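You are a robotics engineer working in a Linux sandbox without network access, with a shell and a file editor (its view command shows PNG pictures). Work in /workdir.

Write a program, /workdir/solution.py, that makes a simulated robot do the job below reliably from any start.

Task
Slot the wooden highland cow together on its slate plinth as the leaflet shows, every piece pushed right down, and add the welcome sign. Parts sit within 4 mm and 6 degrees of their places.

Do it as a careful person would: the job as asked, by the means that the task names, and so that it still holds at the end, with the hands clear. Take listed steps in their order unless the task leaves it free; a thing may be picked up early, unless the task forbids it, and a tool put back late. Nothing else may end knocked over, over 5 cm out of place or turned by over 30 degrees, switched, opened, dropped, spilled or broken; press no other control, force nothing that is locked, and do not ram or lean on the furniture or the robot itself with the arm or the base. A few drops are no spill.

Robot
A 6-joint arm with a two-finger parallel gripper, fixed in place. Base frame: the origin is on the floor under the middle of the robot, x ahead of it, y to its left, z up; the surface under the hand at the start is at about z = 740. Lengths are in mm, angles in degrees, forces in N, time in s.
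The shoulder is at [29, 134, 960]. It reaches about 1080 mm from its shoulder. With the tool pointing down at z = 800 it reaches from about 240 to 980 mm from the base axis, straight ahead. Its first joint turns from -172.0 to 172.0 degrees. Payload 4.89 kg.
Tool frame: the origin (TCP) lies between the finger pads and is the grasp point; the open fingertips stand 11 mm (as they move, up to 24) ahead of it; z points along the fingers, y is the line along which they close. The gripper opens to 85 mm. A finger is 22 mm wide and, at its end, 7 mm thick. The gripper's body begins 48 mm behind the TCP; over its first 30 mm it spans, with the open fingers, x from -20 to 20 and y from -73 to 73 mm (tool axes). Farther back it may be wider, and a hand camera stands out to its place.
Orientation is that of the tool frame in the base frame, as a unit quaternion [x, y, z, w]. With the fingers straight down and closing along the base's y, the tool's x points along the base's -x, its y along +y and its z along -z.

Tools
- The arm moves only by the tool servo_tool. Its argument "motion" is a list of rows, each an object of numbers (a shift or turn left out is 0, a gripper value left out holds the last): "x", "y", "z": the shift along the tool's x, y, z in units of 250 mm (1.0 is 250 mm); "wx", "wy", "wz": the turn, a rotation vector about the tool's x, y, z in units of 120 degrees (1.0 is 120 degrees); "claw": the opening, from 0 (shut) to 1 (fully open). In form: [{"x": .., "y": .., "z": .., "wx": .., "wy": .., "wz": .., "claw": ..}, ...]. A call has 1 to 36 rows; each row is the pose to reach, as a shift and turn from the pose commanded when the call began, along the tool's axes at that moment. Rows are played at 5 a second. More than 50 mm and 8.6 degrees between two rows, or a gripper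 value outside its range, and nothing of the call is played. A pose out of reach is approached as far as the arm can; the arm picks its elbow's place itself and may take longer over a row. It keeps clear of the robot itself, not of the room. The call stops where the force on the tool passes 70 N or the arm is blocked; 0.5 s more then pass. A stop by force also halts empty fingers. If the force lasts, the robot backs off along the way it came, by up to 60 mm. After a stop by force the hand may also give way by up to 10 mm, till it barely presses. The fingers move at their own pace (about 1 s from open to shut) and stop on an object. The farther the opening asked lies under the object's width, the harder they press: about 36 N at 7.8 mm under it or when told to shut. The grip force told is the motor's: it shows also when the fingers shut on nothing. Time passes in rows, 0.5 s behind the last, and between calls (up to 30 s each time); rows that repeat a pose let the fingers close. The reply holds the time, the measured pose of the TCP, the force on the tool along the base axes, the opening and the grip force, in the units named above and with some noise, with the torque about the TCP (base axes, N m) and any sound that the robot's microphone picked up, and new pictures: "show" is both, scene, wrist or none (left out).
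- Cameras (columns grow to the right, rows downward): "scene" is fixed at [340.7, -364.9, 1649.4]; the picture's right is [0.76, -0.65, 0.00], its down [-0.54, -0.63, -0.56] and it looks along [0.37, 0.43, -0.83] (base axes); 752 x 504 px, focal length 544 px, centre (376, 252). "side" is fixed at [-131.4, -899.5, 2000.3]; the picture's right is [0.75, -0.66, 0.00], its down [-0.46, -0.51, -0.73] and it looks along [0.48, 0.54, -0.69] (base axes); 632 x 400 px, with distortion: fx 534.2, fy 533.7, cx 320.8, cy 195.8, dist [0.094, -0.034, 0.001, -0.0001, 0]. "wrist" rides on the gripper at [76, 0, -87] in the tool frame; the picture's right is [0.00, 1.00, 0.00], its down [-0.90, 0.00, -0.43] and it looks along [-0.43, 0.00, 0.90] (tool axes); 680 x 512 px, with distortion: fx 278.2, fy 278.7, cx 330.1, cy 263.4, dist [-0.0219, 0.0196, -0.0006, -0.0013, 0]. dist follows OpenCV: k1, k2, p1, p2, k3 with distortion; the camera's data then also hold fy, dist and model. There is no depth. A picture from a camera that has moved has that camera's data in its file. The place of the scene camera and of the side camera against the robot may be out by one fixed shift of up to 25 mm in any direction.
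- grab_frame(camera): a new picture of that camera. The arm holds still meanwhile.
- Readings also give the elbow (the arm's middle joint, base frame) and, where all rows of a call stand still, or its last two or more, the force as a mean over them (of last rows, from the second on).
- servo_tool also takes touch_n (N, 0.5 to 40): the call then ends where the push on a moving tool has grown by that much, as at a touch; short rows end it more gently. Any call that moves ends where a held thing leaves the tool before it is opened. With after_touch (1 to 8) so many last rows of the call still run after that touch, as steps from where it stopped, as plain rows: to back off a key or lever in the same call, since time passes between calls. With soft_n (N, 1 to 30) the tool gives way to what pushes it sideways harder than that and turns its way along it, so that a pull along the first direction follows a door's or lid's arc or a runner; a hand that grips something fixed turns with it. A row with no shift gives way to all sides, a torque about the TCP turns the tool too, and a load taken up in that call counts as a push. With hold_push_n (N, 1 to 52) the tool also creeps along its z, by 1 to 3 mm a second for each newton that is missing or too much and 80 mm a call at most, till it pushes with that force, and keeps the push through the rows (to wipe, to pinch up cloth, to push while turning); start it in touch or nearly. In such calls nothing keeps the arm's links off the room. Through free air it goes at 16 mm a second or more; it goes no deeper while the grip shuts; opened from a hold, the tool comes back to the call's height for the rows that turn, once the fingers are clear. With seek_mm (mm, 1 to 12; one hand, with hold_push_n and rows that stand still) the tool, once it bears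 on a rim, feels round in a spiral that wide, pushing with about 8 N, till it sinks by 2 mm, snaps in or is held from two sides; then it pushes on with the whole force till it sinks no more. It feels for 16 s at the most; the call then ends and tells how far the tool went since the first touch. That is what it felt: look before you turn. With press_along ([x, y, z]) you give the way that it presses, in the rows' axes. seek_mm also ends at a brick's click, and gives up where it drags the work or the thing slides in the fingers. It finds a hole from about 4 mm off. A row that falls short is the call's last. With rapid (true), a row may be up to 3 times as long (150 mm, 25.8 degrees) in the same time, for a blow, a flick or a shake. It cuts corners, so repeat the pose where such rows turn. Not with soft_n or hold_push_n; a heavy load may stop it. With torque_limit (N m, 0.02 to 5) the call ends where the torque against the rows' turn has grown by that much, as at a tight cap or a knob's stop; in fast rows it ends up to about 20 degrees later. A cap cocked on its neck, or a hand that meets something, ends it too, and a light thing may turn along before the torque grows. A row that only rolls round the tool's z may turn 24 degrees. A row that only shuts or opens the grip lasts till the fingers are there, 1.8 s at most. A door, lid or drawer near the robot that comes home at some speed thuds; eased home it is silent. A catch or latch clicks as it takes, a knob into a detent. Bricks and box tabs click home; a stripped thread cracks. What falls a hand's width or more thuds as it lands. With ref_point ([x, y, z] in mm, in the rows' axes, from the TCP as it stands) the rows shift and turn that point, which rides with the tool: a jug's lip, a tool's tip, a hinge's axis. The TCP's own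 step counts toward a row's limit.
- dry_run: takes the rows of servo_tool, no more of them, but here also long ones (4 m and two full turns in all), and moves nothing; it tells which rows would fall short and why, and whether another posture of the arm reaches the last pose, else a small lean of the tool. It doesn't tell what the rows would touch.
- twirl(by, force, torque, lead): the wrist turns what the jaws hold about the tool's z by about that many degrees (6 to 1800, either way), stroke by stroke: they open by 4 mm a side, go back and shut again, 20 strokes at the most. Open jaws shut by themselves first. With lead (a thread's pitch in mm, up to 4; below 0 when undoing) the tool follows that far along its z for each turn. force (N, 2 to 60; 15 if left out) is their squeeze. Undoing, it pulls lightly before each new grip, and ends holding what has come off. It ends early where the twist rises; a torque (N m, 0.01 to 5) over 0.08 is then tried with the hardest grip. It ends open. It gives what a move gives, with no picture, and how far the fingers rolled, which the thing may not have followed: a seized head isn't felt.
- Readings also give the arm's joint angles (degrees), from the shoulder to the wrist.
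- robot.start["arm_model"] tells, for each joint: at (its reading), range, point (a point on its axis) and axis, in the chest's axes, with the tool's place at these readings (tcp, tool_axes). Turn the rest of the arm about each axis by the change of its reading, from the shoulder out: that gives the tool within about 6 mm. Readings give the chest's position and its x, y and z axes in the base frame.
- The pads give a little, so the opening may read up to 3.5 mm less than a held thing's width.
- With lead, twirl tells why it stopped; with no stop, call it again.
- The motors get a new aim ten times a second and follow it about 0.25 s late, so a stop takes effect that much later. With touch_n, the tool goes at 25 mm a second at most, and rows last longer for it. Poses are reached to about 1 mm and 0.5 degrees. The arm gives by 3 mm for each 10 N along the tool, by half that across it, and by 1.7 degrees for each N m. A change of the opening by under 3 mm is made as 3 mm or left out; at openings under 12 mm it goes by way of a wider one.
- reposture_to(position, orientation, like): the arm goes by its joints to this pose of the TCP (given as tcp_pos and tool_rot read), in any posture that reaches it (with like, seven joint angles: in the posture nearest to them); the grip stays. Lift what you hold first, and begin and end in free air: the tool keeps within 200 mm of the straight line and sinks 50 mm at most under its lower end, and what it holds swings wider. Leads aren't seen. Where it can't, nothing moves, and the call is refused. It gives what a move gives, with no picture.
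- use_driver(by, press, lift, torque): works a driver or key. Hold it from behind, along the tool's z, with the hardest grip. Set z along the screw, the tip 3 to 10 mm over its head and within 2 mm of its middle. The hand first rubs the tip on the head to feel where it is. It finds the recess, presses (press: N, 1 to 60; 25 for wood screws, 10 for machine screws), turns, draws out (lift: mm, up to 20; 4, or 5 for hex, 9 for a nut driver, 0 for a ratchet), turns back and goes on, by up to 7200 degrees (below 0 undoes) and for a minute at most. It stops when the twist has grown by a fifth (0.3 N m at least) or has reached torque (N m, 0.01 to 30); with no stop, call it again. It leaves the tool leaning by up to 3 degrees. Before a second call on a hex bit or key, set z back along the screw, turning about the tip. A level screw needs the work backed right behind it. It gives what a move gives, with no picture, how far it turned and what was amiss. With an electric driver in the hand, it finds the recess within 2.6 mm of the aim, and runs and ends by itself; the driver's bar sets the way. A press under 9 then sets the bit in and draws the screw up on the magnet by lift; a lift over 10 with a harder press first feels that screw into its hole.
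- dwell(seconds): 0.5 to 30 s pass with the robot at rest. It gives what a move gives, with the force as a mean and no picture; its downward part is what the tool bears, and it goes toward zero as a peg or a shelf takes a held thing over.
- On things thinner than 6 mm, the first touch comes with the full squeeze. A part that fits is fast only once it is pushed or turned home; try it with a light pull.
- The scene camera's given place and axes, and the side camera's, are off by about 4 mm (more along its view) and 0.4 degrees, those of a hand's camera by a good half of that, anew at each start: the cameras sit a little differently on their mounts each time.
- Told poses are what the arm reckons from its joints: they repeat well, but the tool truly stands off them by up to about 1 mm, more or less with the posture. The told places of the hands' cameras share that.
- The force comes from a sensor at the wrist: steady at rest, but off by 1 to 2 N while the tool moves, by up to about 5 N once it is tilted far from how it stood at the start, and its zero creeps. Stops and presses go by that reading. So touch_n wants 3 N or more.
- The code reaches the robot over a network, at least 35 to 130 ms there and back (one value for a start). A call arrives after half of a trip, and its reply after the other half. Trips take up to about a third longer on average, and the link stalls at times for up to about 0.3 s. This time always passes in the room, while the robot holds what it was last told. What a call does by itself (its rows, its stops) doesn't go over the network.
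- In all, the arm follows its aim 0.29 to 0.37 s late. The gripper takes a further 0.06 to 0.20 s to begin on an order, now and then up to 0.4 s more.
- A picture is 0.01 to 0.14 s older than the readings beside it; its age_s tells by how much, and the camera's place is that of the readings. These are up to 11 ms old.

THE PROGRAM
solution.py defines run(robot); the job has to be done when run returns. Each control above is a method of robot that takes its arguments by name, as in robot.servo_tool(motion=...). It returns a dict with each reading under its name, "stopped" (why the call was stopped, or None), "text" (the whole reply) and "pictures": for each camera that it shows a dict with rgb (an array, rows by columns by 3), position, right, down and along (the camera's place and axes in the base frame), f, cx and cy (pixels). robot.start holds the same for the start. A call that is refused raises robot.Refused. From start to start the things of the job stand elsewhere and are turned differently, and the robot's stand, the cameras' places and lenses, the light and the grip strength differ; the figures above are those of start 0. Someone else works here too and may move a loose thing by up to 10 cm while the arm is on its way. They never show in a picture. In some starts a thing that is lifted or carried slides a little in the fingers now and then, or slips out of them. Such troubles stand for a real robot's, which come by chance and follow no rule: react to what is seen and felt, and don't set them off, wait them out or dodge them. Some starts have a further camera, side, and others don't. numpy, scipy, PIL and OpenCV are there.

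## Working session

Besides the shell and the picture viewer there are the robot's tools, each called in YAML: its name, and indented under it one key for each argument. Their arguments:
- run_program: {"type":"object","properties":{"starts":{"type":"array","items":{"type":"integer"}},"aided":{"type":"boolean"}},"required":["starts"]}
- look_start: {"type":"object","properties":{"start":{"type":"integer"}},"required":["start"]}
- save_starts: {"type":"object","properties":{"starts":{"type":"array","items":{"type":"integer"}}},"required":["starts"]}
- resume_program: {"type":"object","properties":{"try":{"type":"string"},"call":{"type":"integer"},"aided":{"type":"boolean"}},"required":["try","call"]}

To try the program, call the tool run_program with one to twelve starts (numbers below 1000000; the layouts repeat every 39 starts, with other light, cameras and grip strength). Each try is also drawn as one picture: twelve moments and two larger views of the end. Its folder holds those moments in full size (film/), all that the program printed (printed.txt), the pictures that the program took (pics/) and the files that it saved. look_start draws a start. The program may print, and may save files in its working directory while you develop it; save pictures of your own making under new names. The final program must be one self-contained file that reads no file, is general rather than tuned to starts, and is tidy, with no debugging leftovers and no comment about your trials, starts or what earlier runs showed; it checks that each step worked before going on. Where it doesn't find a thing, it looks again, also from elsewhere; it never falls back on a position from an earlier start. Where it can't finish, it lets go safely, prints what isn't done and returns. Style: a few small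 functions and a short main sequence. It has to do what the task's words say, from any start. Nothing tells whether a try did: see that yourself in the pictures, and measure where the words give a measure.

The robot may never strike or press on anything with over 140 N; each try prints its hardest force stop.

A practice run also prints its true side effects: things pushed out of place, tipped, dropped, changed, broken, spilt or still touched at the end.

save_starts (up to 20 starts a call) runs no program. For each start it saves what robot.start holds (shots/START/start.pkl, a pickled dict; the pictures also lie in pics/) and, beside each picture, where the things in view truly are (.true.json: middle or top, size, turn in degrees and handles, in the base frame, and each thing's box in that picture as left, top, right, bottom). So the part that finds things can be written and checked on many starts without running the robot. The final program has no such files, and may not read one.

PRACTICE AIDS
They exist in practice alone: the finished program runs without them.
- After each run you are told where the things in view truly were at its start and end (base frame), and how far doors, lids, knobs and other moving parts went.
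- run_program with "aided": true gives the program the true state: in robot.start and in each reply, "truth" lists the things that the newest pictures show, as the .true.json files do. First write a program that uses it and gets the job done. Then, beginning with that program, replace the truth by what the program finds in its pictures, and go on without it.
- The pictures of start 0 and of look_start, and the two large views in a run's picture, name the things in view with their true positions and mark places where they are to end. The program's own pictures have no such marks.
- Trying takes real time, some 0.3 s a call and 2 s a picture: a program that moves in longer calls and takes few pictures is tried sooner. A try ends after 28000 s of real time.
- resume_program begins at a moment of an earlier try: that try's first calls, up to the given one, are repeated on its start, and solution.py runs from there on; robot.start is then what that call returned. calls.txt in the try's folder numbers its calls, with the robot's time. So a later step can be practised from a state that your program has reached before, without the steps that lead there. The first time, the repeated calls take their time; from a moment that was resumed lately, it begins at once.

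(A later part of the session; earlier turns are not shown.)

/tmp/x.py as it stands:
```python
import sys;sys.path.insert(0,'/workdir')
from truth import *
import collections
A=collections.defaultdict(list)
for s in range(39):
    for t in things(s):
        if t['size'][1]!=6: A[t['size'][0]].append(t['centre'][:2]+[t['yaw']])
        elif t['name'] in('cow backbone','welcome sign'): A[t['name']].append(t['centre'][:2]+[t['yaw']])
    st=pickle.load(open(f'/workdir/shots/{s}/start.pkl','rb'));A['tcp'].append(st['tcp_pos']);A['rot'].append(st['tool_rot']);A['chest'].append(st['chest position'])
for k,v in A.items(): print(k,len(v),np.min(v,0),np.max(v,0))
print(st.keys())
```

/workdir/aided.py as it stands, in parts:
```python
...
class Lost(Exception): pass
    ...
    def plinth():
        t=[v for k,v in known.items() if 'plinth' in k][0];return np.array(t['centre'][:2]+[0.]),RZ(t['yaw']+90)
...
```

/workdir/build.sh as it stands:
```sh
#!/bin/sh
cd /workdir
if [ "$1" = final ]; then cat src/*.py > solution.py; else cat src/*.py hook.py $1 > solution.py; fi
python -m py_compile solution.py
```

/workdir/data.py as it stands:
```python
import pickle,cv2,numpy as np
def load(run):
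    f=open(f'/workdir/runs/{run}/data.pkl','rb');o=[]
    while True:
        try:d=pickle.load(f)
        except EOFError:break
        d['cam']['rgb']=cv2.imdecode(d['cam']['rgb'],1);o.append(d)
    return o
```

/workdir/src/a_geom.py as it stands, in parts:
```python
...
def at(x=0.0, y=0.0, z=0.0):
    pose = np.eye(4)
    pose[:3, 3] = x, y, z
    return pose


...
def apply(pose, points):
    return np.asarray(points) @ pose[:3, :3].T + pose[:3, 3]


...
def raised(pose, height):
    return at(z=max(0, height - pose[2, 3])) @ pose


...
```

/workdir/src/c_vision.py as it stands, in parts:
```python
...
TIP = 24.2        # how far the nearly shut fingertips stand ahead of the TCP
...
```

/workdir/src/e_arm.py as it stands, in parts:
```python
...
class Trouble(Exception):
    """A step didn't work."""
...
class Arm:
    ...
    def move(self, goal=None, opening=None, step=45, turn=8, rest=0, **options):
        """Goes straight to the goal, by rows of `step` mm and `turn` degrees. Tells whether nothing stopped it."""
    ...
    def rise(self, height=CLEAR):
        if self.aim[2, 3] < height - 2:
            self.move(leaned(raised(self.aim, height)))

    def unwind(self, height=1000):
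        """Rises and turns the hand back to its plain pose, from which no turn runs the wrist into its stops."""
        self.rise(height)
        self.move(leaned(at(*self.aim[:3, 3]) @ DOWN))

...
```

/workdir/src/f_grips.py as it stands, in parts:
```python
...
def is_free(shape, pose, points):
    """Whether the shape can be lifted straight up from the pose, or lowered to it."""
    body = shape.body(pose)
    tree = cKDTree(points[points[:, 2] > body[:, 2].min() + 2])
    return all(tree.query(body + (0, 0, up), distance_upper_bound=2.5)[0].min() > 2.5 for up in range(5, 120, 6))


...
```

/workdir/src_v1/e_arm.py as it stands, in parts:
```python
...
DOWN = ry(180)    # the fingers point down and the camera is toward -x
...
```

```bash
cd /workdir && cat src/h_job.py; cat hook.py; cat res.py
```

```text
# ---------------------------------------------------------------- the job

def across(y, z):
    return at(0, y - 10, z)


# In the leaflet's order: the piece, its seat on the plinth, the height of the rim of its slot, and how near
# to its seat it has to come to be surely in that slot.
STEPS = [('legs', at(0, y, FOOT), PLINTH_TOP, 7) for y in LEG_SLOTS] + [
    ('backbone', across(0, 60) @ rz(90), 95, 13),
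    ('large rib', across(12, 49), 125, 19), ('large rib', across(-12, 49), 125, 19),
    ('medium rib', across(36, 53), 125, 19), ('medium rib', across(-36, 53), 125, 19),
    ('small rib', across(60, 58), 125, 19), ('small rib', across(-60, 58), 125, 19),
    ('horns', across(83, 93), 135, 16), ('face', across(104, 80), 135, 21),
    ('muzzle', across(146, 70), 107, 11), ('fringe', across(125, 106), 135, 11),
    ('sign', at(SIGN_SLOT, 0, FOOT) @ rz(-90), PLINTH_TOP, 0), ('tail', across(-84, 66), 125, 19)]
AROUND = (0, 0), (0, 1.5), (0, -1.5), (3.5, 0), (-3.5, 0), (7, 0), (-7, 0)


class Job:
    def __init__(self, robot):
        self.arm = Arm(robot)
        self.bench = Bench(self.arm)
        self.plinth = self.bench.plinth
        self.piece = None       # the piece in work
        self.hand = None        # the tool's pose in that piece's frame, while it is held

    def check_hold(self):
        if not self.arm.holds:
            raise Trouble(f'the {self.piece.name} is not in the hand')

    def grip(self, hand):
        self.arm.move(opening=0, rest=5)
        print(' grip', self.piece.name, self.arm.reply['opening'])
        self.hand = hand
        self.piece.leave()
        self.check_hold()

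    def pick(self, mouth):
        """Takes the piece out of its slot, in a grip with which it can be brought to the mouth of its seat."""
        arm, bench, piece = self.arm, self.bench, self.piece
        depth = piece.shape.high[2] - GRIPS[piece.name][1]
        for _ in range(3):
            hand, tip, astride, tipped = plan_grip(piece, bench.measure(piece), mouth)
            hover = leaned(astride @ at(z=-depth - 12) if tip else at(z=depth + 12) @ astride)
            opening = 16 + depth * abs(np.tan(np.radians(tip)))
            arm.move(leaned(raised(hover, bench.skyline() + TIP + 15)), opening=opening)
            if bench.stays(piece.stand, arm.look(hover, step=30)):
                break
        else:
            raise Trouble(f'the {piece.stand.name} does not stay in its place')
        if not arm.move(astride, step=5, rest=1, touch_n=6):
            arm.move(hover, step=10)
            raise Trouble(f'the fingers did not get round the {piece.name}')
        if tip:
            arm.move(tipped @ hand, opening=12, step=3)
        print(' tip', tip, 'tilt', np.degrees(np.arcsin(hand[0, 2])))
        self.grip(hand)
        arm.move(tipped @ at(z=25) @ hand, step=6)
        self.check_hold()

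    def carry(self, stand, local):
        """Takes the held piece high over a pose on the stand, and sees that the stand is in its place."""
        arm, bench = self.arm, self.bench
        for _ in range(3):
            over = leaned(raised(stand.pose @ local, bench.skyline() + 15) @ self.hand)
            arm.rise(over[2, 3])
            self.check_hold()
            view = arm.look(over)
            self.check_hold()
            if bench.stays(stand, view):
                return
            bench.follow(stand, turn=yaw_of(over @ DOWN) - yaw_of(stand.pose), height=over[2, 3] + 20)

    def try_slot(self, seat, clearance):
        """Lowers the held piece toward the seat. Gives the way that is left."""
        arm, mouth = self.arm, at(z=clearance) @ seat @ self.hand
        if arm.aim[2, 3] < mouth[2, 3] - 1:
            arm.move(raised(arm.aim, mouth[2, 3]), step=10)
        arm.settle(mouth, step=15)
        left = arm.lower(seat @ self.hand)
        self.check_hold()
        return left

    def insert(self, seat, clearance, slack):
        """Lowers the held piece into a slot, trying round about where it meets a rim."""
        centre, stops = np.zeros(2), []
        for shift in AROUND:
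            left = self.try_slot(seat @ at(*(centre + shift)), clearance)
            print(' insert', self.piece.name, centre + shift, left, self.arm.reply['contact_force'])
            if left < slack:
                return
            if stops and left < min(stops) - 6:
                centre = centre + shift
            stops.append(left)
        raise Trouble(f'the {self.piece.name} does not go into the slot')

    def slot_in(self, seat, rim, slack):
        arm, (_, z, lowest) = self.arm, GRIPS[self.piece.name]
        short = max(0, lowest + 11 * abs(self.hand[0, 2]) - seat[2, 3] - z)
        self.carry(self.plinth, seat)
        self.insert(self.plinth.pose @ seat @ at(z=short), rim + 18 - seat[2, 3] - short, max(2.5, slack - short))
        # Between two ribs there is just room for a finger, if it keeps a little to the outer one.
        outward = 1.2 * np.sign(seat[1, 3] + 10) * (rim > 100)
        arm.move(at(*outward * self.plinth.pose[:3, 1]) @ arm.aim, opening=12.3, rest=3)

    def press(self):
        """Pushes the piece down with the shut fingers, and feels that its top is at the right height."""
        arm, piece = self.arm, self.piece
        height = {'horns': 56.5, 'backbone': 65}.get(piece.name, piece.shape.high[2])
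        point = self.plinth.pose @ piece.slot @ at(0, 5 * (piece.name == 'muzzle'), height)
        lift = max(25, arm.aim[2, 3] + 8 - TIP - point[2, 3])
        above = leaned(point @ at(z=lift) @ rz(180 * (piece.name in LONG)) @ DOWN @ at(z=-TIP))
        arm.move(raised(arm.aim, above[2, 3]), step=10)
        arm.move(above, opening=0, rest=2)
        goal = at(z=-lift) @ above
        arm.move(at(z=25) @ goal)
        arm.lower(goal)
        # Beyond the legs, a firm push would tip the backbone.
        arm.move(at(z=-6 if abs(piece.slot[1, 3] + 10) < 50 else -1) @ arm.aim, step=3, rest=2)
        high = arm.pose[2, 3] - goal[2, 3]
        print(' press', piece.name, high, arm.reply['contact_force'])
        arm.move(at(z=25) @ goal, step=15)
        if high > 2.5:
            raise Trouble(f'the {piece.name} does not go right down')

    # ------------------------------------------------------------ the sign, whose slot the ribs overhang

    def sign_at(self, x, z):
        """The sign on the plinth, leaning to the front, with the front edge of its foot at x and z."""
        return at(x, 0, z) @ rz(-90) @ rx(20) @ at(y=THICK / 2)

    def finger_at(self, x, z, lean, opening):
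        """The tool's pose that has the front finger's tip at x and z on the plinth."""
        return self.plinth.pose @ at(x, -38, z) @ ry(-lean) @ at(opening / 2, 0, TIP) @ rz(90) @ DOWN

    def slot_sign(self):
        """Wedges the leaning sign in its slot, and tips it upright with one finger."""
        arm = self.arm

        def held_at(x, z):
            return self.plinth.pose @ self.sign_at(x, z) @ self.hand

        self.carry(self.plinth, self.sign_at(-110, 50))
        arm.move(held_at(-110, 50))
        arm.settle(held_at(-65, 34), step=10)
        arm.move(held_at(-65, 14), step=1.5, touch_n=4)
        self.check_hold()
        slid = arm.pose[2, 3] - held_at(-65, PLINTH_TOP)[2, 3]
        print(' sign slid', slid)
        self.hand = at(z=slid / np.cos(np.radians(20))) @ self.hand
        arm.move(at(z=4) @ arm.aim, step=4)
        arm.settle(held_at(-57.2, 24), step=4)
        arm.move(held_at(-57.2, 14), step=1.5, touch_n=4)
        arm.move(held_at(-59.3, 15.8), step=2, rest=2)
        print(' sign wedge', apply(inv(self.plinth.pose) @ arm.pose @ inv(self.hand), (0, -3, 0)), arm.reply['contact_force'])
        self.check_hold()
        arm.move(self.finger_at(-67.1, 41.2, 26, 14), opening=14, rest=2)
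        for lean in 35, 52:
            arm.move(self.finger_at(-67.1, 41.2, lean, 14), turn=5, rest=1)
        arm.move(self.finger_at(-58.3, 39, 52, 14), step=1.5, rest=3)
        arm.move(self.finger_at(-75, 55, 52, 14), step=8)

    def press_sign(self):
        arm, away = self.arm, self.finger_at(-110, 185, 20, 0)
        if arm.aim[2, 3] > away[2, 3] - 50:
            arm.move(away)
        arm.move(self.finger_at(-75, 55, 55, 0), opening=0, rest=2)
        arm.move(self.finger_at(-52, 55, 55, 0))
        arm.move(self.finger_at(-52, 42, 55, 0), step=2, rest=1, touch_n=8)
        high = arm.pose[2, 3] - self.finger_at(-52, 47.7, 55, 0)[2, 3]
        print(' sign press', high, arm.reply['contact_force'])
        arm.move(self.finger_at(-80, 65, 55, 0), step=15)
        arm.move(away @ rz(45))
        if abs(high) > 2.5:
            raise Trouble('the sign is not in its slot')

    # ------------------------------------------------------------ when a piece goes astray

    def plan_shift(self, grips):
        """Of the grips (hand, opening), the first with which the piece can be stood in a rack, or else be laid
        over the table's edge, where it can be taken by its faces. Gives it with the goal and the rack's place."""
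        bench, shape = self.bench, self.piece.shape
        goals = [(rack.pose @ slot, (rack, slot)) for rack, slot in bench.free_slots(self.piece)]
        for goal, place in goals + [(pose, None) for pose in bench.ledges(shape)]:
            points = bench.obstacles(goal[:3, 3])
            if is_free(shape, goal, points):
                for hand, opening in grips:
                    if (opening < 20 or not place) and can_come(goal @ hand, opening, points):
                        return hand, opening, goal, place
        raise Trouble(f'there is no way to take the {self.piece.name}')

    def set_down(self, opening, goal, place):
        """Brings the held piece to a rack's place, or to the table's edge, and lets go of it."""
        arm = self.arm
        arm.unwind()
        self.check_hold()
        if place:
            self.carry(*place)
            goal = place[0].pose @ place[1]
            on_top = self.try_slot(goal @ at(y=10), 35)
            self.insert(goal, on_top + 8, on_top - 6)
            self.piece.enter(*place)
        else:
            arm.move(leaned(raised(goal @ self.hand, 1000)))
            self.check_hold()
            self.try_slot(goal, 15)
        arm.move(opening=opening, rest=3)
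        arm.move(arm.aim @ at(z=-40), step=15)
        arm.unwind()

    def fetch(self, pose):
        """Takes the piece from where it lies, one step on toward a rack. Gives where it is then."""
        arm, shape = self.arm, self.piece.shape
        points = self.bench.obstacles(apply(pose, shape.centre))
        if not is_free(shape, pose, points):
            print('! not free')
        points = np.vstack([points, shape.body(pose)])
        grips = sorted([*pinches(shape), *clamps(shape)], key=lambda grip: grip[0])
        grips = [(hand, opening) for _, hand, opening in grips if can_come(pose @ hand, opening, points)]
        hand, opening, goal, place = self.plan_shift(grips)
        print(' fetch', len(grips), 'tool', untwist(pose @ hand @ DOWN), opening, 'to', place and place[0].name, untwist(goal @ hand @ DOWN))
        hover = pose @ hand @ at(z=-40)
        arm.move(leaned(raised(hover, 1000)), opening=opening)
        arm.settle(hover, step=30)
        if not arm.move(pose @ hand, step=4, rest=1, touch_n=6) and norm((arm.pose - pose @ hand)[:3, 3]) > 3:
            arm.move(hover, step=10)
            raise Trouble(f'the fingers did not get round the {self.piece.name}')
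        self.grip(hand)
        arm.move(at(z=30) @ arm.aim, step=8)
        self.check_hold()
        self.set_down(opening, goal, place)
        return apply(goal, shape.centre)

    def rescue(self, seat):
        """Brings a piece that stands nowhere into a slot, unless it is found in one."""
        arm, piece = self.arm, self.piece
        if arm.holds:
            self.set_down(*self.plan_shift([(self.hand, 16)])[1:])
        spot = apply(arm.pose, (0, 0, TIP))
        for _ in range(3):
            if piece.stand:
                return
            pose, place = self.bench.locate(piece, np.array([*spot[:2], TABLE + 20]), [piece.last, (self.plinth, seat)])
            if place:
                piece.enter(*place)
            else:
                spot = self.fetch(pose)
        if not piece.stand:
            raise Trouble(f'the {piece.name} could not be stood up')

    # ------------------------------------------------------------ the steps

    def place(self, seat, rim, slack):
        piece, plinth = self.piece, self.plinth
        if not piece.stand:
            self.rescue(seat)
        if piece.stand is not plinth:
            self.pick(raised(plinth.pose @ seat, TABLE + rim + 20))
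            self.slot_sign() if piece.name == 'sign' else self.slot_in(seat, rim, slack)
            piece.enter(plinth, seat)
        if piece.name != 'legs':
            self.press_sign() if piece.name == 'sign' else self.press()
        point = apply(plinth.pose @ seat, (0, -60 * (piece.name == 'sign'), 0))
        if not self.bench.is_seated(piece, self.arm.look_at(point, yaw_of(plinth.pose), (-60, 60), 965)):
            raise Trouble(f'the {piece.name} does not sit right')

    def add(self, name, seat, rim, slack):
        """One step of the leaflet. After any trouble the piece is looked for, and the step tried again."""
        goal = (self.plinth.pose @ seat)[:3, 3]
        self.piece = min((piece for stand in self.bench.stands[1:] for piece in stand.pieces if piece.name == name),
                         key=lambda piece: norm((piece.stand.pose @ piece.slot)[:3, 3] - goal))
        for _ in range(6):
            try:
                return self.place(seat, rim, slack)
            except Trouble as trouble:
                print(f'! Trouble: {trouble}')
                self.piece.leave()
        raise Trouble(f'the {name} could not be put in')


def run(robot):
    job = Job(robot)
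    done = 0
    try:
        job.bench.survey([step[0] for step in STEPS if step[0] not in LONG])
        for step in STEPS:
            job.add(*step)
            done += 1
        print('Done')
    except Trouble as trouble:
        print(f'Not done, as {trouble}:', ', '.join(step[0] for step in STEPS[done:]))
    job.arm.rise(1020)


# ---- dev hook
import pickle as _pk, builtins as _bi, sys as _sys
np.set_printoptions(suppress=True, precision=2, linewidth=200)
_LOG = open('log.txt', 'w'); _OUT = open('data.pkl', 'wb'); _N = [0]; _TRUTH = [None]
def print(*A):
    t = ' '.join('%.2f' % a if isinstance(a, (float, np.floating)) else str(a) for a in A)
    _LOG.write('#%d ' % _N[0] + t + '\n'); _LOG.flush()
    if t.startswith(('Not done', '!', 'Done')): _bi.print(t[:300])
_move, _look = Arm.move, Arm.look
def _m(self, goal=None, *a, **k):
    ok = _move(self, goal, *a, **k); _N[0] += 1; r = self.reply
    if not ok:
        print('  stop', _sys._getframe(1).f_code.co_name, r['tcp_pos'], r['opening'], r['contact_force'], (r['stopped'] or 'OUT OF REACH')[:70])
    return ok
def _l(self, goal, **k):
    v = _look(self, goal, **k); r = self.reply; c = dict(r['pictures']['wrist']); c['rgb'] = cv2.imencode('.png', c['rgb'])[1]
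    f = _sys._getframe(1); tags = []
    while f and f.f_code.co_name != 'run':
        if not f.f_code.co_name.startswith('<'): tags.append(f.f_code.co_name)
        f = f.f_back
    _pk.dump(dict(tag=' '.join(tags), cam=c, truth=r.get('truth'), tcp=r['tcp_pos'], rot=r['tool_rot'], opening=r['opening'], call=_N[0], mount=self.mount), _OUT); _OUT.flush()
    return v
Arm.move, Arm.look = _m, _l
import sys,re,numpy as np
for d in sys.argv[1:]:
    L=open(d+'/log.txt').read().split('\n');print('==',d,L[0][:110])
    for l in L:
        w=l.split()
        if len(w)<2: continue
        f=[float(x) for x in re.findall(r'-?\d+\.\d*',l)]
        odd=w[1] in('!','stop','Not','sign') and not (w[1]=='stop' and w[2]=='slot_sign')
        if w[1]=='insert': odd=abs(f[2])>1.5 or f[0] or f[1] or max(map(abs,f[3:]))>3
        if w[1]=='press': odd=f[0]>0.6 or f[0]<-2.5
        if w[1]=='seat': odd=max(map(abs,f[:3]))>2.2 or f[3]<0.33
        if w[1]=='stays': odd=max(map(abs,f[:2]))>1.6 or f[3]<0.33
        if w[1]=='follow': odd=max(map(abs,f[:2]))>3 or f[3]<0.36 or f[3]-f[4]<0.05
        if w[1]=='measure': odd=abs(f[0])>1.3 or abs(f[1])>1 or max(f[2:])<0.28
        if w[1]=='grip': odd=' tip 0 ' not in l or abs(f[0])>12
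        if odd: print('  ',' '.join(w)[:130])
```

```bash
cd /workdir && cat t6.py && cat x.py && cat drops.py | head -40 && cat dev.py | head -60
```

```text
from drops import *
sel=[int(a) for a in sys.argv[1:]]
for i,d in enumerate(cases(RUNS)):
    if i not in sel: continue
    class R: start=dict(tcp_pos=[0,0,0],tool_rot=[0,1,0,0])
    job=Job(R); b=job.bench
    for s,(n,pose,ps) in zip(b.stands,d['stands']):
        s.pose=pose; s.pieces=[]
        for a,l in ps: Piece(a,s,l)
    b.edge=b.plinth.pose@at(-233)
    job.piece=Piece(d['name'],b.plinth,np.eye(4)); job.piece.leave(); shape=job.piece.shape
    pose=pickle.load(open(f'v/loc{i}.pkl','rb'))[0][0]
    for k in range(2):
        t0=time.time()
        points=b.obstacles(apply(pose,shape.centre)); free=is_free(shape,pose,points)
        points=np.vstack([points,shape.body(pose)])
        G=sorted([*pinches(shape),*clamps(shape)],key=lambda g:g[0]); t1=time.time()
        grips=[(h,o) for _,h,o in G if can_come(pose@h,o,points)]; t2=time.time()
        try: hand,opening,goal,place=job.plan_shift(grips)
        except Trouble: print(i,d['name'],'free',free,len(G),len(grips),'NO WAY'); break
        print(i,d['name'],'free',free,len(G),len(grips),'t %.0f %.0f %.0f'%(t1-t0,t2-t1,time.time()-t2),'axis',np.round((pose@hand)[:3,2],2),'op %.0f'%opening,'at',np.int32(apply(hand,(0,0,tip_at(opening)))),place and 'rack',np.round((goal@hand)[:3,2],2),flush=True)
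        pose=goal
        if place: break


def run(robot):
    job = Job(robot); arm = job.arm
    job.survey()
    rng = np.random.default_rng(int(abs(job.plinth.pose[0, 3] * 1000)))
    drops = 0
    for name, seat, rim in STEPS:
        if name == 'legs' and rng.random() < .85 or name == 'backbone' and rng.random() < .8 or name not in ('legs', 'backbone') and rng.random() < .4:
            try: job.add(name, seat, rim)
            except Trouble as t:
                print('! gave up', t)
                if arm.holds: return
            continue
        goal = job.plinth.pose @ seat
        stand, piece = min(((s, p) for s in job.stands[1:] for p in s.pieces if p.name == name), key=lambda pair: norm((pair[0].pose @ pair[1].local - goal)[:3, 3]))
        try: hand = job.pick(stand, piece, raised(goal, TABLE + rim + 20))
        except Trouble as t:
            print('! no pick', t); arm.rise(); continue
        over = leaned(raised(goal, job.skyline() + 15) @ hand)
        u = rng.random()
        if u < .4:
            arm.move(at(z=rng.uniform(.1, 1) * (over[2, 3] - arm.aim[2, 3])) @ arm.aim); arm.move(opening=9.5, rest=2); how = 'rise'
        else:
            arm.rise(over[2, 3]); way = untwist(inv(arm.aim) @ over); n = int(np.ceil(max(norm(way[:3]) / 45, norm(way[3:]) / 8))); k = rng.integers(0, n)
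            rows = [dict(zip(('x', 'y', 'z', 'wx', 'wy', 'wz'), (way * min(1, (i + 1) / n) / np.repeat((250, 120), 3)).tolist()), claw=0 if i < k else 14 / 85) for i in range(k + 3)]
            arm.reply = robot.servo_tool(motion=rows); arm.aim = arm.pose; how = 'traverse %d/%d' % (k, n)
        spot = arm.pose[:3, 3]
        print('drop', name, how, spot)
        first = _N[0]
        for yaw in -50, 0, 50:
            arm.look_at((*spot[:2], 760), yaw, (-110, 110) if yaw else (110, 0, -110), 980)
        _pk.dump(dict(first=first, last=_N[0], name=name, how=how, spot=spot, home=stand.pose @ piece.local, seat=goal, stands=[(s.name, s.pose, [(p.name, p.local) for p in s.pieces]) for s in job.stands]), _DR); _DR.flush()
        drops += 1
        if name in ('legs', 'backbone') and name == 'backbone': break
        if name == 'legs': STEPS[2:] = []
_DR = open('drops.pkl', 'wb')
from dev import *
def cases(runs):
    for run in runs:
        D=data.load(run); f=open(f'runs/{run}/drops.pkl','rb')
        while True:
            try: d=pickle.load(f)
            except EOFError: break
            V=[v for v in D if d['first']<v['call']<=d['last']]
            known=[(n,s[1]@l) for s in d['stands'] for n,l in s[2]]
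            T={}
            for v in V:
                for t in v['truth']:
                    if NAMES.get(t['name'],t['name'])==d['name']: T[tuple(t['centre'])]=t
            T=[t for t in T.values() if not any(n==d['name'] and norm(p[:2,3]-t['centre'][:2])<8 for n,p in known)]
            d['truth']=min(T,key=lambda t:norm(np.array(t['centre'][:2])-d['spot'][:2])) if T else None
            d['views']=V; d['run']=run
            yield d
def job_of(d):
    class R: start=dict(tcp_pos=[0,0,0],tool_rot=[0,1,0,0])
    job=Job(R)
    for s,(n,pose,ps) in zip(job.stands,d['stands']): s.pose=pose; s.pieces=[Piece(a,b) for a,b in ps]
    return job
RUNS=['021_start%d'%s for s in (40,41,43,44,45,48,49,50)]
if __name__=='__main__':
    for i,d in enumerate(cases(RUNS)):
        t=d['truth']; print(i,d['run'][-2:],d['name'],d['how'],np.int32(d['spot']),t and (np.int32(np.array(t['centre'])-(*d['spot'][:2],740)),t['yaw'],t['tilt'],t['foot_top_z']))
import glob,pickle,time,sys
exec(''.join(open(f).read() for f in sorted(glob.glob('/workdir/src/*.py'))))
import data
NAMES={'pair of legs':'legs','cow backbone':'backbone','pair of horns':'horns','cow face':'face','cow muzzle':'muzzle','cow fringe':'fringe','welcome sign':'sign','cow tail':'tail'}
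def mkview(d):
    T=at(*d['tcp']);T[:3,:3]=Rotation.from_quat(d['rot']).as_matrix()
    return View(d["cam"],T,d["opening"],d.get("mount",np.eye(4)))
def tpose(t):
    n=NAMES.get(t['name'],t['name']);x,y,z=t['centre']
    if 'plinth' in n: return at(x,y,TABLE)@rz(t['yaw']+90)
    if 'slotted' in n: return at(x,y,TABLE)@rz(t['yaw']+90)
    if 'grooved' in n: return at(x,y,TABLE)@rz(t['yaw']+180)
    if n=='backbone': return at(x,y,t['foot_top_z'][0])@rz(t['yaw']+180)@at(-30.5)
    return at(x,y,t['foot_top_z'][0])@rz(t['yaw'])
def draw(view,things,others=(),s=2,col=(0,255,0),im=None):
    if im is None: im=cv2.resize(np.uint8(view.image[...,::-1]),None,fx=s,fy=s,interpolation=cv2.INTER_CUBIC)
    e=Edges(view,things,others,3);w=e.nearest(np.zeros(len(e.points)),.9)[1]/e.weight
    for p,k in zip(e.pixels,w): cv2.circle(im,tuple(np.int32((p+.5)*s-.5+.5)),1 if s>2 else 0,col if k>.3 else (0,0,255),-1)
    return im
def diff(A,B): return np.round(untwist(inv(B)@A),2)
np.set_printoptions(suppress=True,linewidth=200)
```

```bash
cd /workdir && python - <<'E'
import re
p='src/h_job.py'; s=open(p).read()
s=s.replace("            if is_free(shape, goal, points):\n","            if is_free(shape, at(z=15 * bool(place)) @ goal, points):\n")
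s=s.replace('''        raise Trouble(f'the {name} could not be put in')

''','''        raise Trouble(f'the {name} could not be put in')

    def let_go(self):
        """Puts down before the plinth what the hand still holds, and takes the hand clear."""
        arm = self.arm
        if arm.holds:
            arm.unwind()
            down = at(*apply(self.plinth.pose, (-170, 0, TIP))) @ DOWN
            arm.move(raised(down, 1000))
            arm.move(down, step=8, touch_n=6)
            arm.move(opening=min(85, arm.reply['opening'] + 20), rest=3)
        arm.rise(1020)

''')
s=s.replace("    job.arm.rise(1020)\n","    job.let_go()\n")
open(p,'w').write(s)
s=open('res.py').read()
s=s.replace("        if w[1]=='grip': odd=' tip 0 ' not in l or abs(f[0])>12\n","        if w[1]=='tip': odd=w[2]!='0' or abs(f[0])>12\n        if w[1] in('locate','fetch','edge'): odd=True\n")
open('res.py','w').write(s)
E
./build.sh && echo built
```

```text
built
```

run_program:
  starts: [46,47,0,10,38,42]
  aided: true

```text
start 46: the program ran to its end; ended at 1043 s after 358 calls; force stops 0; side effects: cow fringe on the floor; picture: runs/022_start46/film.png
truly, at the start (base frame, mm): large rib middle [781.0, 267.0, 794.0], turned -25.0 degrees; pair of legs middle [767.0, 236.0, 790.0], turned -25.0 degrees; cow face middle [753.0, 205.0, 780.0], turned -25.0 degrees; small rib middle [739.0, 174.0, 783.0], turned -25.0 degrees; cow muzzle middle [725.0, 143.0, 767.0], turned -25.0 degrees; medium rib middle [710.0, 112.0, 789.0], turned -25.0 degrees; cow tail middle [755.0, -301.0, 778.0], turned -9.0 degrees; medium rib middle [750.0, -334.0, 789.0], turned -9.0 degrees; pair of horns middle [744.0, -368.0, 783.0], turned -9.0 degrees; pair of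 legs middle [739.0, -402.0, 790.0], turned -9.0 degrees; small rib middle [734.0, -435.0, 783.0], turned -9.0 degrees; cow fringe middle [728.0, -469.0, 769.0], turned -9.0 degrees; large rib middle [723.0, -502.0, 794.0], turned -9.0 degrees; cow backbone middle [913.0, 216.0, 783.0], turned -85.0 degrees; welcome sign middle [851.0, -346.0, 765.0], turned -89.0 degrees; slotted holder middle [739.0, -402.0, 749.0], turned -99.0 degrees
truly, at the end (base frame, mm): large rib middle [840.0, -98.0, 837.0], turned 0.0 degrees; pair of legs middle [840.0, -62.0, 790.0], turned 0.0 degrees; cow face middle [840.0, -6.0, 854.0], turned 0.0 degrees; small rib middle [840.0, -50.0, 835.0], turned -1.0 degrees; cow muzzle middle [840.0, 36.0, 831.0], turned 0.0 degrees; medium rib middle [840.0, -74.0, 836.0], turned 0.0 degrees; cow tail middle [755.0, -301.0, 778.0], turned -9.0 degrees; medium rib middle [840.0, -146.0, 836.0], turned 0.0 degrees; pair of horns middle [840.0, -27.0, 871.0], turned 0.0 degrees; pair of legs middle [840.0, -158.0, 790.0], turned 0.0 degrees; small rib middle [840.0, -170.0, 835.0], turned 0.0 degrees; cow fringe middle [141.0, -688.0, 23.0], turned -151.0 degrees; large rib middle [840.0, -122.0, 837.0], turned 0.0 degrees; cow backbone middle [840.0, -79.0, 837.0], turned -90.0 degrees; welcome sign middle [851.0, -346.0, 765.0], turned -89.0 degrees; leaflet middle [1097.0, 12.0, 873.0], turned -85.0 degrees
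! Trouble: the fringe is not in the hand
! Trouble: the fringe is not in the hand
! Trouble: the fringe was not found
! Trouble: the fringe was not found
! Trouble: the fringe was not found
! Trouble: the fingers did not get round the fringe
Not done, as the fringe could not be put in: fringe, sign, tail

start 47: the program ran to its end; ended at 1403 s after 804 calls; force stops 0; side effects: none; picture: runs/022_start47/film.png
truly, at the start (base frame, mm): large rib middle [781.0, 364.0, 794.0], turned 9.0 degrees; pair of legs middle [786.0, 330.0, 790.0], turned 9.0 degrees; cow face middle [792.0, 297.0, 780.0], turned 9.0 degrees; small rib middle [797.0, 263.0, 783.0], turned 9.0 degrees; cow muzzle middle [802.0, 230.0, 767.0], turned 9.0 degrees; medium rib middle [808.0, 196.0, 789.0], turned 9.0 degrees; cow tail middle [766.0, -211.0, 778.0], turned -20.0 degrees; medium rib middle [754.0, -243.0, 789.0], turned -20.0 degrees; pair of horns middle [743.0, -275.0, 783.0], turned -20.0 degrees; pair of legs middle [731.0, -306.0, 790.0], turned -20.0 degrees; small rib middle [719.0, -338.0, 783.0], turned -20.0 degrees; cow fringe middle [707.0, -370.0, 769.0], turned -20.0 degrees; large rib middle [695.0, -402.0, 794.0], turned -20.0 degrees; cow backbone middle [981.0, 317.0, 783.0], turned -91.0 degrees; welcome sign middle [869.0, -296.0, 765.0], turned -77.0 degrees; slotted holder middle [794.0, 280.0, 749.0], turned -81.0 degrees
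truly, at the end (base frame, mm): large rib middle [840.0, 2.0, 837.0], turned 0.0 degrees; pair of legs middle [840.0, 38.0, 790.0], turned 0.0 degrees; cow face middle [840.0, 94.0, 854.0], turned 0.0 degrees; small rib middle [840.0, 50.0, 835.0], turned 0.0 degrees; cow muzzle middle [840.0, 136.0, 831.0], turned 0.0 degrees; medium rib middle [840.0, 26.0, 836.0], turned 0.0 degrees; cow tail middle [768.0, -209.0, 778.0], turned -20.0 degrees; medium rib middle [840.0, -46.0, 836.0], turned 0.0 degrees; pair of horns middle [840.0, 73.0, 871.0], turned 0.0 degrees; pair of legs middle [840.0, -58.0, 790.0], turned 0.0 degrees; small rib middle [840.0, -70.0, 835.0], turned -1.0 degrees; cow fringe middle [671.0, -1.0, 764.0], turned 0.0 degrees; large rib middle [840.0, -22.0, 837.0], turned 0.0 degrees; cow backbone middle [840.0, 21.0, 837.0], turned -90.0 degrees; welcome sign middle [869.0, -296.0, 765.0], turned -77.0 degrees; slate plinth middle [840.0, 0.0, 750.0], turned -90.0 degrees
! Trouble: the legs does not go into the slot
! Trouble: the small rib does not go into the slot
! Trouble: the fringe is not in the hand
! Trouble: the fringe does not go into the slot
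! Trouble: the fringe does not go into the slot
! Trouble: the fringe does not go into the slot
! Trouble: the fringe does not go into the slot
! Trouble: the fringe does not go into the slot
Not done, as the fringe could not be put in: fringe, sign, tail

start 0: the program ran to its end; ended at 440 s after 114 calls; force stops 0; side effects: none; picture: runs/022_start0/film.png
truly, at the start (base frame, mm): large rib middle [746.0, 380.0, 794.0], turned -33.0 degrees; pair of legs middle [727.0, 352.0, 790.0], turned -33.0 degrees; cow face middle [709.0, 323.0, 780.0], turned -33.0 degrees; small rib middle [691.0, 295.0, 783.0], turned -33.0 degrees; cow muzzle middle [672.0, 266.0, 767.0], turned -33.0 degrees; medium rib middle [654.0, 238.0, 789.0], turned -33.0 degrees; cow tail middle [756.0, -181.0, 778.0], turned -9.0 degrees; medium rib middle [750.0, -214.0, 789.0], turned -9.0 degrees; pair of horns middle [745.0, -248.0, 783.0], turned -9.0 degrees; pair of legs middle [739.0, -281.0, 790.0], turned -9.0 degrees; small rib middle [734.0, -315.0, 783.0], turned -9.0 degrees; cow fringe middle [728.0, -349.0, 769.0], turned -9.0 degrees; large rib middle [723.0, -382.0, 794.0], turned -9.0 degrees; cow backbone middle [874.0, 357.0, 783.0], turned -95.0 degrees; welcome sign middle [865.0, -286.0, 765.0], turned -104.0 degrees; slotted holder middle [700.0, 309.0, 749.0], turned -123.0 degrees
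truly, at the end (base frame, mm): large rib middle [746.0, 380.0, 794.0], turned -33.0 degrees; pair of legs middle [790.0, 37.0, 791.0], turned 0.0 degrees; cow face middle [709.0, 323.0, 780.0], turned -33.0 degrees; small rib middle [691.0, 295.0, 783.0], turned -33.0 degrees; medium rib middle [654.0, 238.0, 789.0], turned -33.0 degrees; cow tail middle [757.0, -181.0, 778.0], turned -10.0 degrees; medium rib middle [755.0, -219.0, 789.0], turned -10.0 degrees; pair of horns middle [767.0, -251.0, 783.0], turned -10.0 degrees; pair of legs middle [624.0, -305.0, 743.0], turned -105.0 degrees; small rib middle [735.0, -315.0, 783.0], turned -10.0 degrees; cow fringe middle [729.0, -348.0, 769.0], turned -10.0 degrees; large rib middle [723.0, -382.0, 794.0], turned -10.0 degrees; cow backbone middle [874.0, 357.0, 783.0], turned -95.0 degrees; welcome sign middle [865.0, -286.0, 765.0], turned -104.0 degrees; leaflet middle [1067.0, -9.0, 873.0], turned -91.0 degrees; grooved holder middle [865.0, -286.0, 749.0], turned -104.0 degrees
! Trouble: the legs is not in the hand
! Trouble: the fingers did not get round the legs
! Trouble: the legs was not found
! not free
! Trouble: the fingers did not get round the legs
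! Trouble: the fingers did not get round the legs
! Trouble: the legs is not in the hand
Not done, as the legs could not be put in: legs, backbone, large rib, large rib, medium rib, medium rib, small rib, small rib, horns, face, muzzle, fringe, sign, tail

start 10: the program ran to its end; ended at 667 s after 334 calls; force stops 0; side effects: none; picture: runs/022_start10/film.png
truly, at the start (base frame, mm): large rib middle [880.0, 401.0, 794.0], turned 11.0 degrees; pair of legs middle [886.0, 368.0, 790.0], turned 11.0 degrees; cow face middle [893.0, 334.0, 780.0], turned 11.0 degrees; small rib middle [899.0, 301.0, 783.0], turned 11.0 degrees; cow muzzle middle [906.0, 268.0, 767.0], turned 11.0 degrees; medium rib middle [912.0, 234.0, 789.0], turned 11.0 degrees; cow tail middle [822.0, -148.0, 778.0], turned 26.0 degrees; medium rib middle [837.0, -178.0, 789.0], turned 26.0 degrees; pair of horns middle [852.0, -209.0, 783.0], turned 26.0 degrees; pair of legs middle [866.0, -240.0, 790.0], turned 26.0 degrees; small rib middle [881.0, -270.0, 783.0], turned 26.0 degrees; cow fringe middle [896.0, -301.0, 769.0], turned 26.0 degrees; large rib middle [911.0, -331.0, 794.0], turned 26.0 degrees; cow backbone middle [1008.0, 325.0, 783.0], turned -84.0 degrees; welcome sign middle [1029.0, -195.0, 765.0], turned -96.0 degrees
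truly, at the end (base frame, mm): large rib middle [940.0, 52.0, 837.0], turned 0.0 degrees; pair of legs middle [940.0, 88.0, 790.0], turned 0.0 degrees; cow face middle [941.0, 144.0, 854.0], turned 0.0 degrees; small rib middle [941.0, 100.0, 835.0], turned -1.0 degrees; cow muzzle middle [941.0, 186.0, 831.0], turned 0.0 degrees; medium rib middle [941.0, 76.0, 836.0], turned -1.0 degrees; cow tail middle [940.0, -44.0, 838.0], turned 0.0 degrees; medium rib middle [940.0, 4.0, 836.0], turned -1.0 degrees; pair of horns middle [941.0, 123.0, 871.0], turned 0.0 degrees; pair of legs middle [940.0, -8.0, 790.0], turned 0.0 degrees; small rib middle [940.0, -20.0, 835.0], turned 0.0 degrees; cow fringe middle [941.0, 164.0, 869.0], turned 0.0 degrees; large rib middle [940.0, 28.0, 837.0], turned 0.0 degrees; cow backbone middle [940.0, 70.0, 837.0], turned -90.0 degrees; welcome sign middle [884.0, 50.0, 765.0], turned -90.0 degrees; slate plinth middle [940.0, 50.0, 750.0], turned -90.0 degrees
Done

start 38: the program ran to its end; ended at 521 s after 152 calls; force stops 0; side effects: none; picture: runs/022_start38/film.png
truly, at the start (base frame, mm): large rib middle [926.0, 299.0, 794.0], turned -35.0 degrees; pair of legs middle [907.0, 271.0, 790.0], turned -35.0 degrees; cow face middle [887.0, 243.0, 780.0], turned -35.0 degrees; small rib middle [868.0, 215.0, 783.0], turned -35.0 degrees; cow muzzle middle [848.0, 187.0, 767.0], turned -35.0 degrees; medium rib middle [829.0, 159.0, 789.0], turned -35.0 degrees; cow tail middle [912.0, -222.0, 778.0], turned -12.0 degrees; medium rib middle [905.0, -255.0, 789.0], turned -12.0 degrees; pair of horns middle [898.0, -288.0, 783.0], turned -12.0 degrees; pair of legs middle [891.0, -322.0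, 790.0], turned -12.0 degrees; small rib middle [885.0, -355.0, 783.0], turned -12.0 degrees; cow fringe middle [878.0, -388.0, 769.0], turned -12.0 degrees; large rib middle [871.0, -422.0, 794.0], turned -12.0 degrees; cow backbone middle [1018.0, 238.0, 783.0], turned -84.0 degrees; welcome sign middle [1036.0, -354.0, 765.0], turned -109.0 degrees
truly, at the end (base frame, mm): large rib middle [917.0, 300.0, 794.0], turned -35.0 degrees; pair of legs middle [940.0, -12.0, 790.0], turned 0.0 degrees; cow face middle [887.0, 243.0, 780.0], turned -35.0 degrees; small rib middle [867.0, 215.0, 783.0], turned -35.0 degrees; cow muzzle middle [848.0, 187.0, 767.0], turned -35.0 degrees; medium rib middle [828.0, 159.0, 789.0], turned -35.0 degrees; cow tail middle [912.0, -222.0, 778.0], turned -12.0 degrees; medium rib middle [905.0, -255.0, 789.0], turned -12.0 degrees; pair of horns middle [898.0, -289.0, 783.0], turned -12.0 degrees; pair of legs middle [940.0, -108.0, 790.0], turned 0.0 degrees; small rib middle [885.0, -355.0, 783.0], turned -12.0 degrees; cow fringe middle [878.0, -389.0, 769.0], turned -12.0 degrees; large rib middle [871.0, -422.0, 794.0], turned -12.0 degrees; cow backbone middle [710.0, -41.0, 743.0], turned -90.0 degrees; welcome sign middle [1036.0, -354.0, 765.0], turned -109.0 degrees; slate plinth middle [940.0, -50.0, 750.0], turned -90.0 degrees
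! Trouble: the backbone is not in the hand
! not free
! Trouble: the backbone is not in the hand
! Trouble: the fingers did not get round the backbone
! Trouble: the fingers did not get round the backbone
! Trouble: the fingers did not get round the backbone
! Trouble: the fingers did not get round the backbone
Not done, as the backbone could not be put in: backbone, large rib, large rib, medium rib, medium rib, small rib, small rib, horns, face, muzzle, fringe, sign, tail

start 42: the program ran to its end; ended at 655 s after 329 calls; force stops 0; side effects: none; picture: runs/022_start42/film.png
truly, at the start (base frame, mm): large rib middle [710.0, 374.0, 794.0], turned -8.0 degrees; pair of legs middle [705.0, 341.0, 790.0], turned -8.0 degrees; cow face middle [700.0, 307.0, 780.0], turned -8.0 degrees; small rib middle [696.0, 273.0, 783.0], turned -8.0 degrees; cow muzzle middle [691.0, 240.0, 767.0], turned -8.0 degrees; medium rib middle [686.0, 206.0, 789.0], turned -8.0 degrees; cow tail middle [695.0, -227.0, 778.0], turned 9.0 degrees; medium rib middle [701.0, -261.0, 789.0], turned 9.0 degrees; pair of horns middle [706.0, -294.0, 783.0], turned 9.0 degrees; pair of legs middle [711.0, -328.0, 790.0], turned 9.0 degrees; small rib middle [716.0, -362.0, 783.0], turned 9.0 degrees; cow fringe middle [721.0, -395.0, 769.0], turned 9.0 degrees; large rib middle [726.0, -429.0, 794.0], turned 9.0 degrees; cow backbone middle [820.0, 375.0, 783.0], turned -81.0 degrees; welcome sign middle [862.0, -270.0, 765.0], turned -113.0 degrees; slotted holder middle [711.0, -328.0, 749.0], turned -81.0 degrees
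truly, at the end (base frame, mm): large rib middle [790.0, 2.0, 837.0], turned 0.0 degrees; pair of legs middle [790.0, 38.0, 790.0], turned 0.0 degrees; cow face middle [790.0, 94.0, 854.0], turned 0.0 degrees; small rib middle [790.0, 50.0, 835.0], turned 0.0 degrees; cow muzzle middle [790.0, 136.0, 831.0], turned 0.0 degrees; medium rib middle [790.0, 26.0, 836.0], turned 0.0 degrees; cow tail middle [791.0, -94.0, 838.0], turned 0.0 degrees; medium rib middle [790.0, -46.0, 836.0], turned 0.0 degrees; pair of horns middle [790.0, 73.0, 871.0], turned 0.0 degrees; pair of legs middle [790.0, -58.0, 790.0], turned 0.0 degrees; small rib middle [791.0, -70.0, 835.0], turned 0.0 degrees; cow fringe middle [790.0, 114.0, 869.0], turned 0.0 degrees; large rib middle [790.0, -22.0, 837.0], turned 0.0 degrees; cow backbone middle [790.0, 20.0, 837.0], turned -90.0 degrees; welcome sign middle [734.0, 0.0, 765.0], turned -90.0 degrees; slate plinth middle [790.0, 0.0, 750.0], turned -90.0 degrees
Done
```

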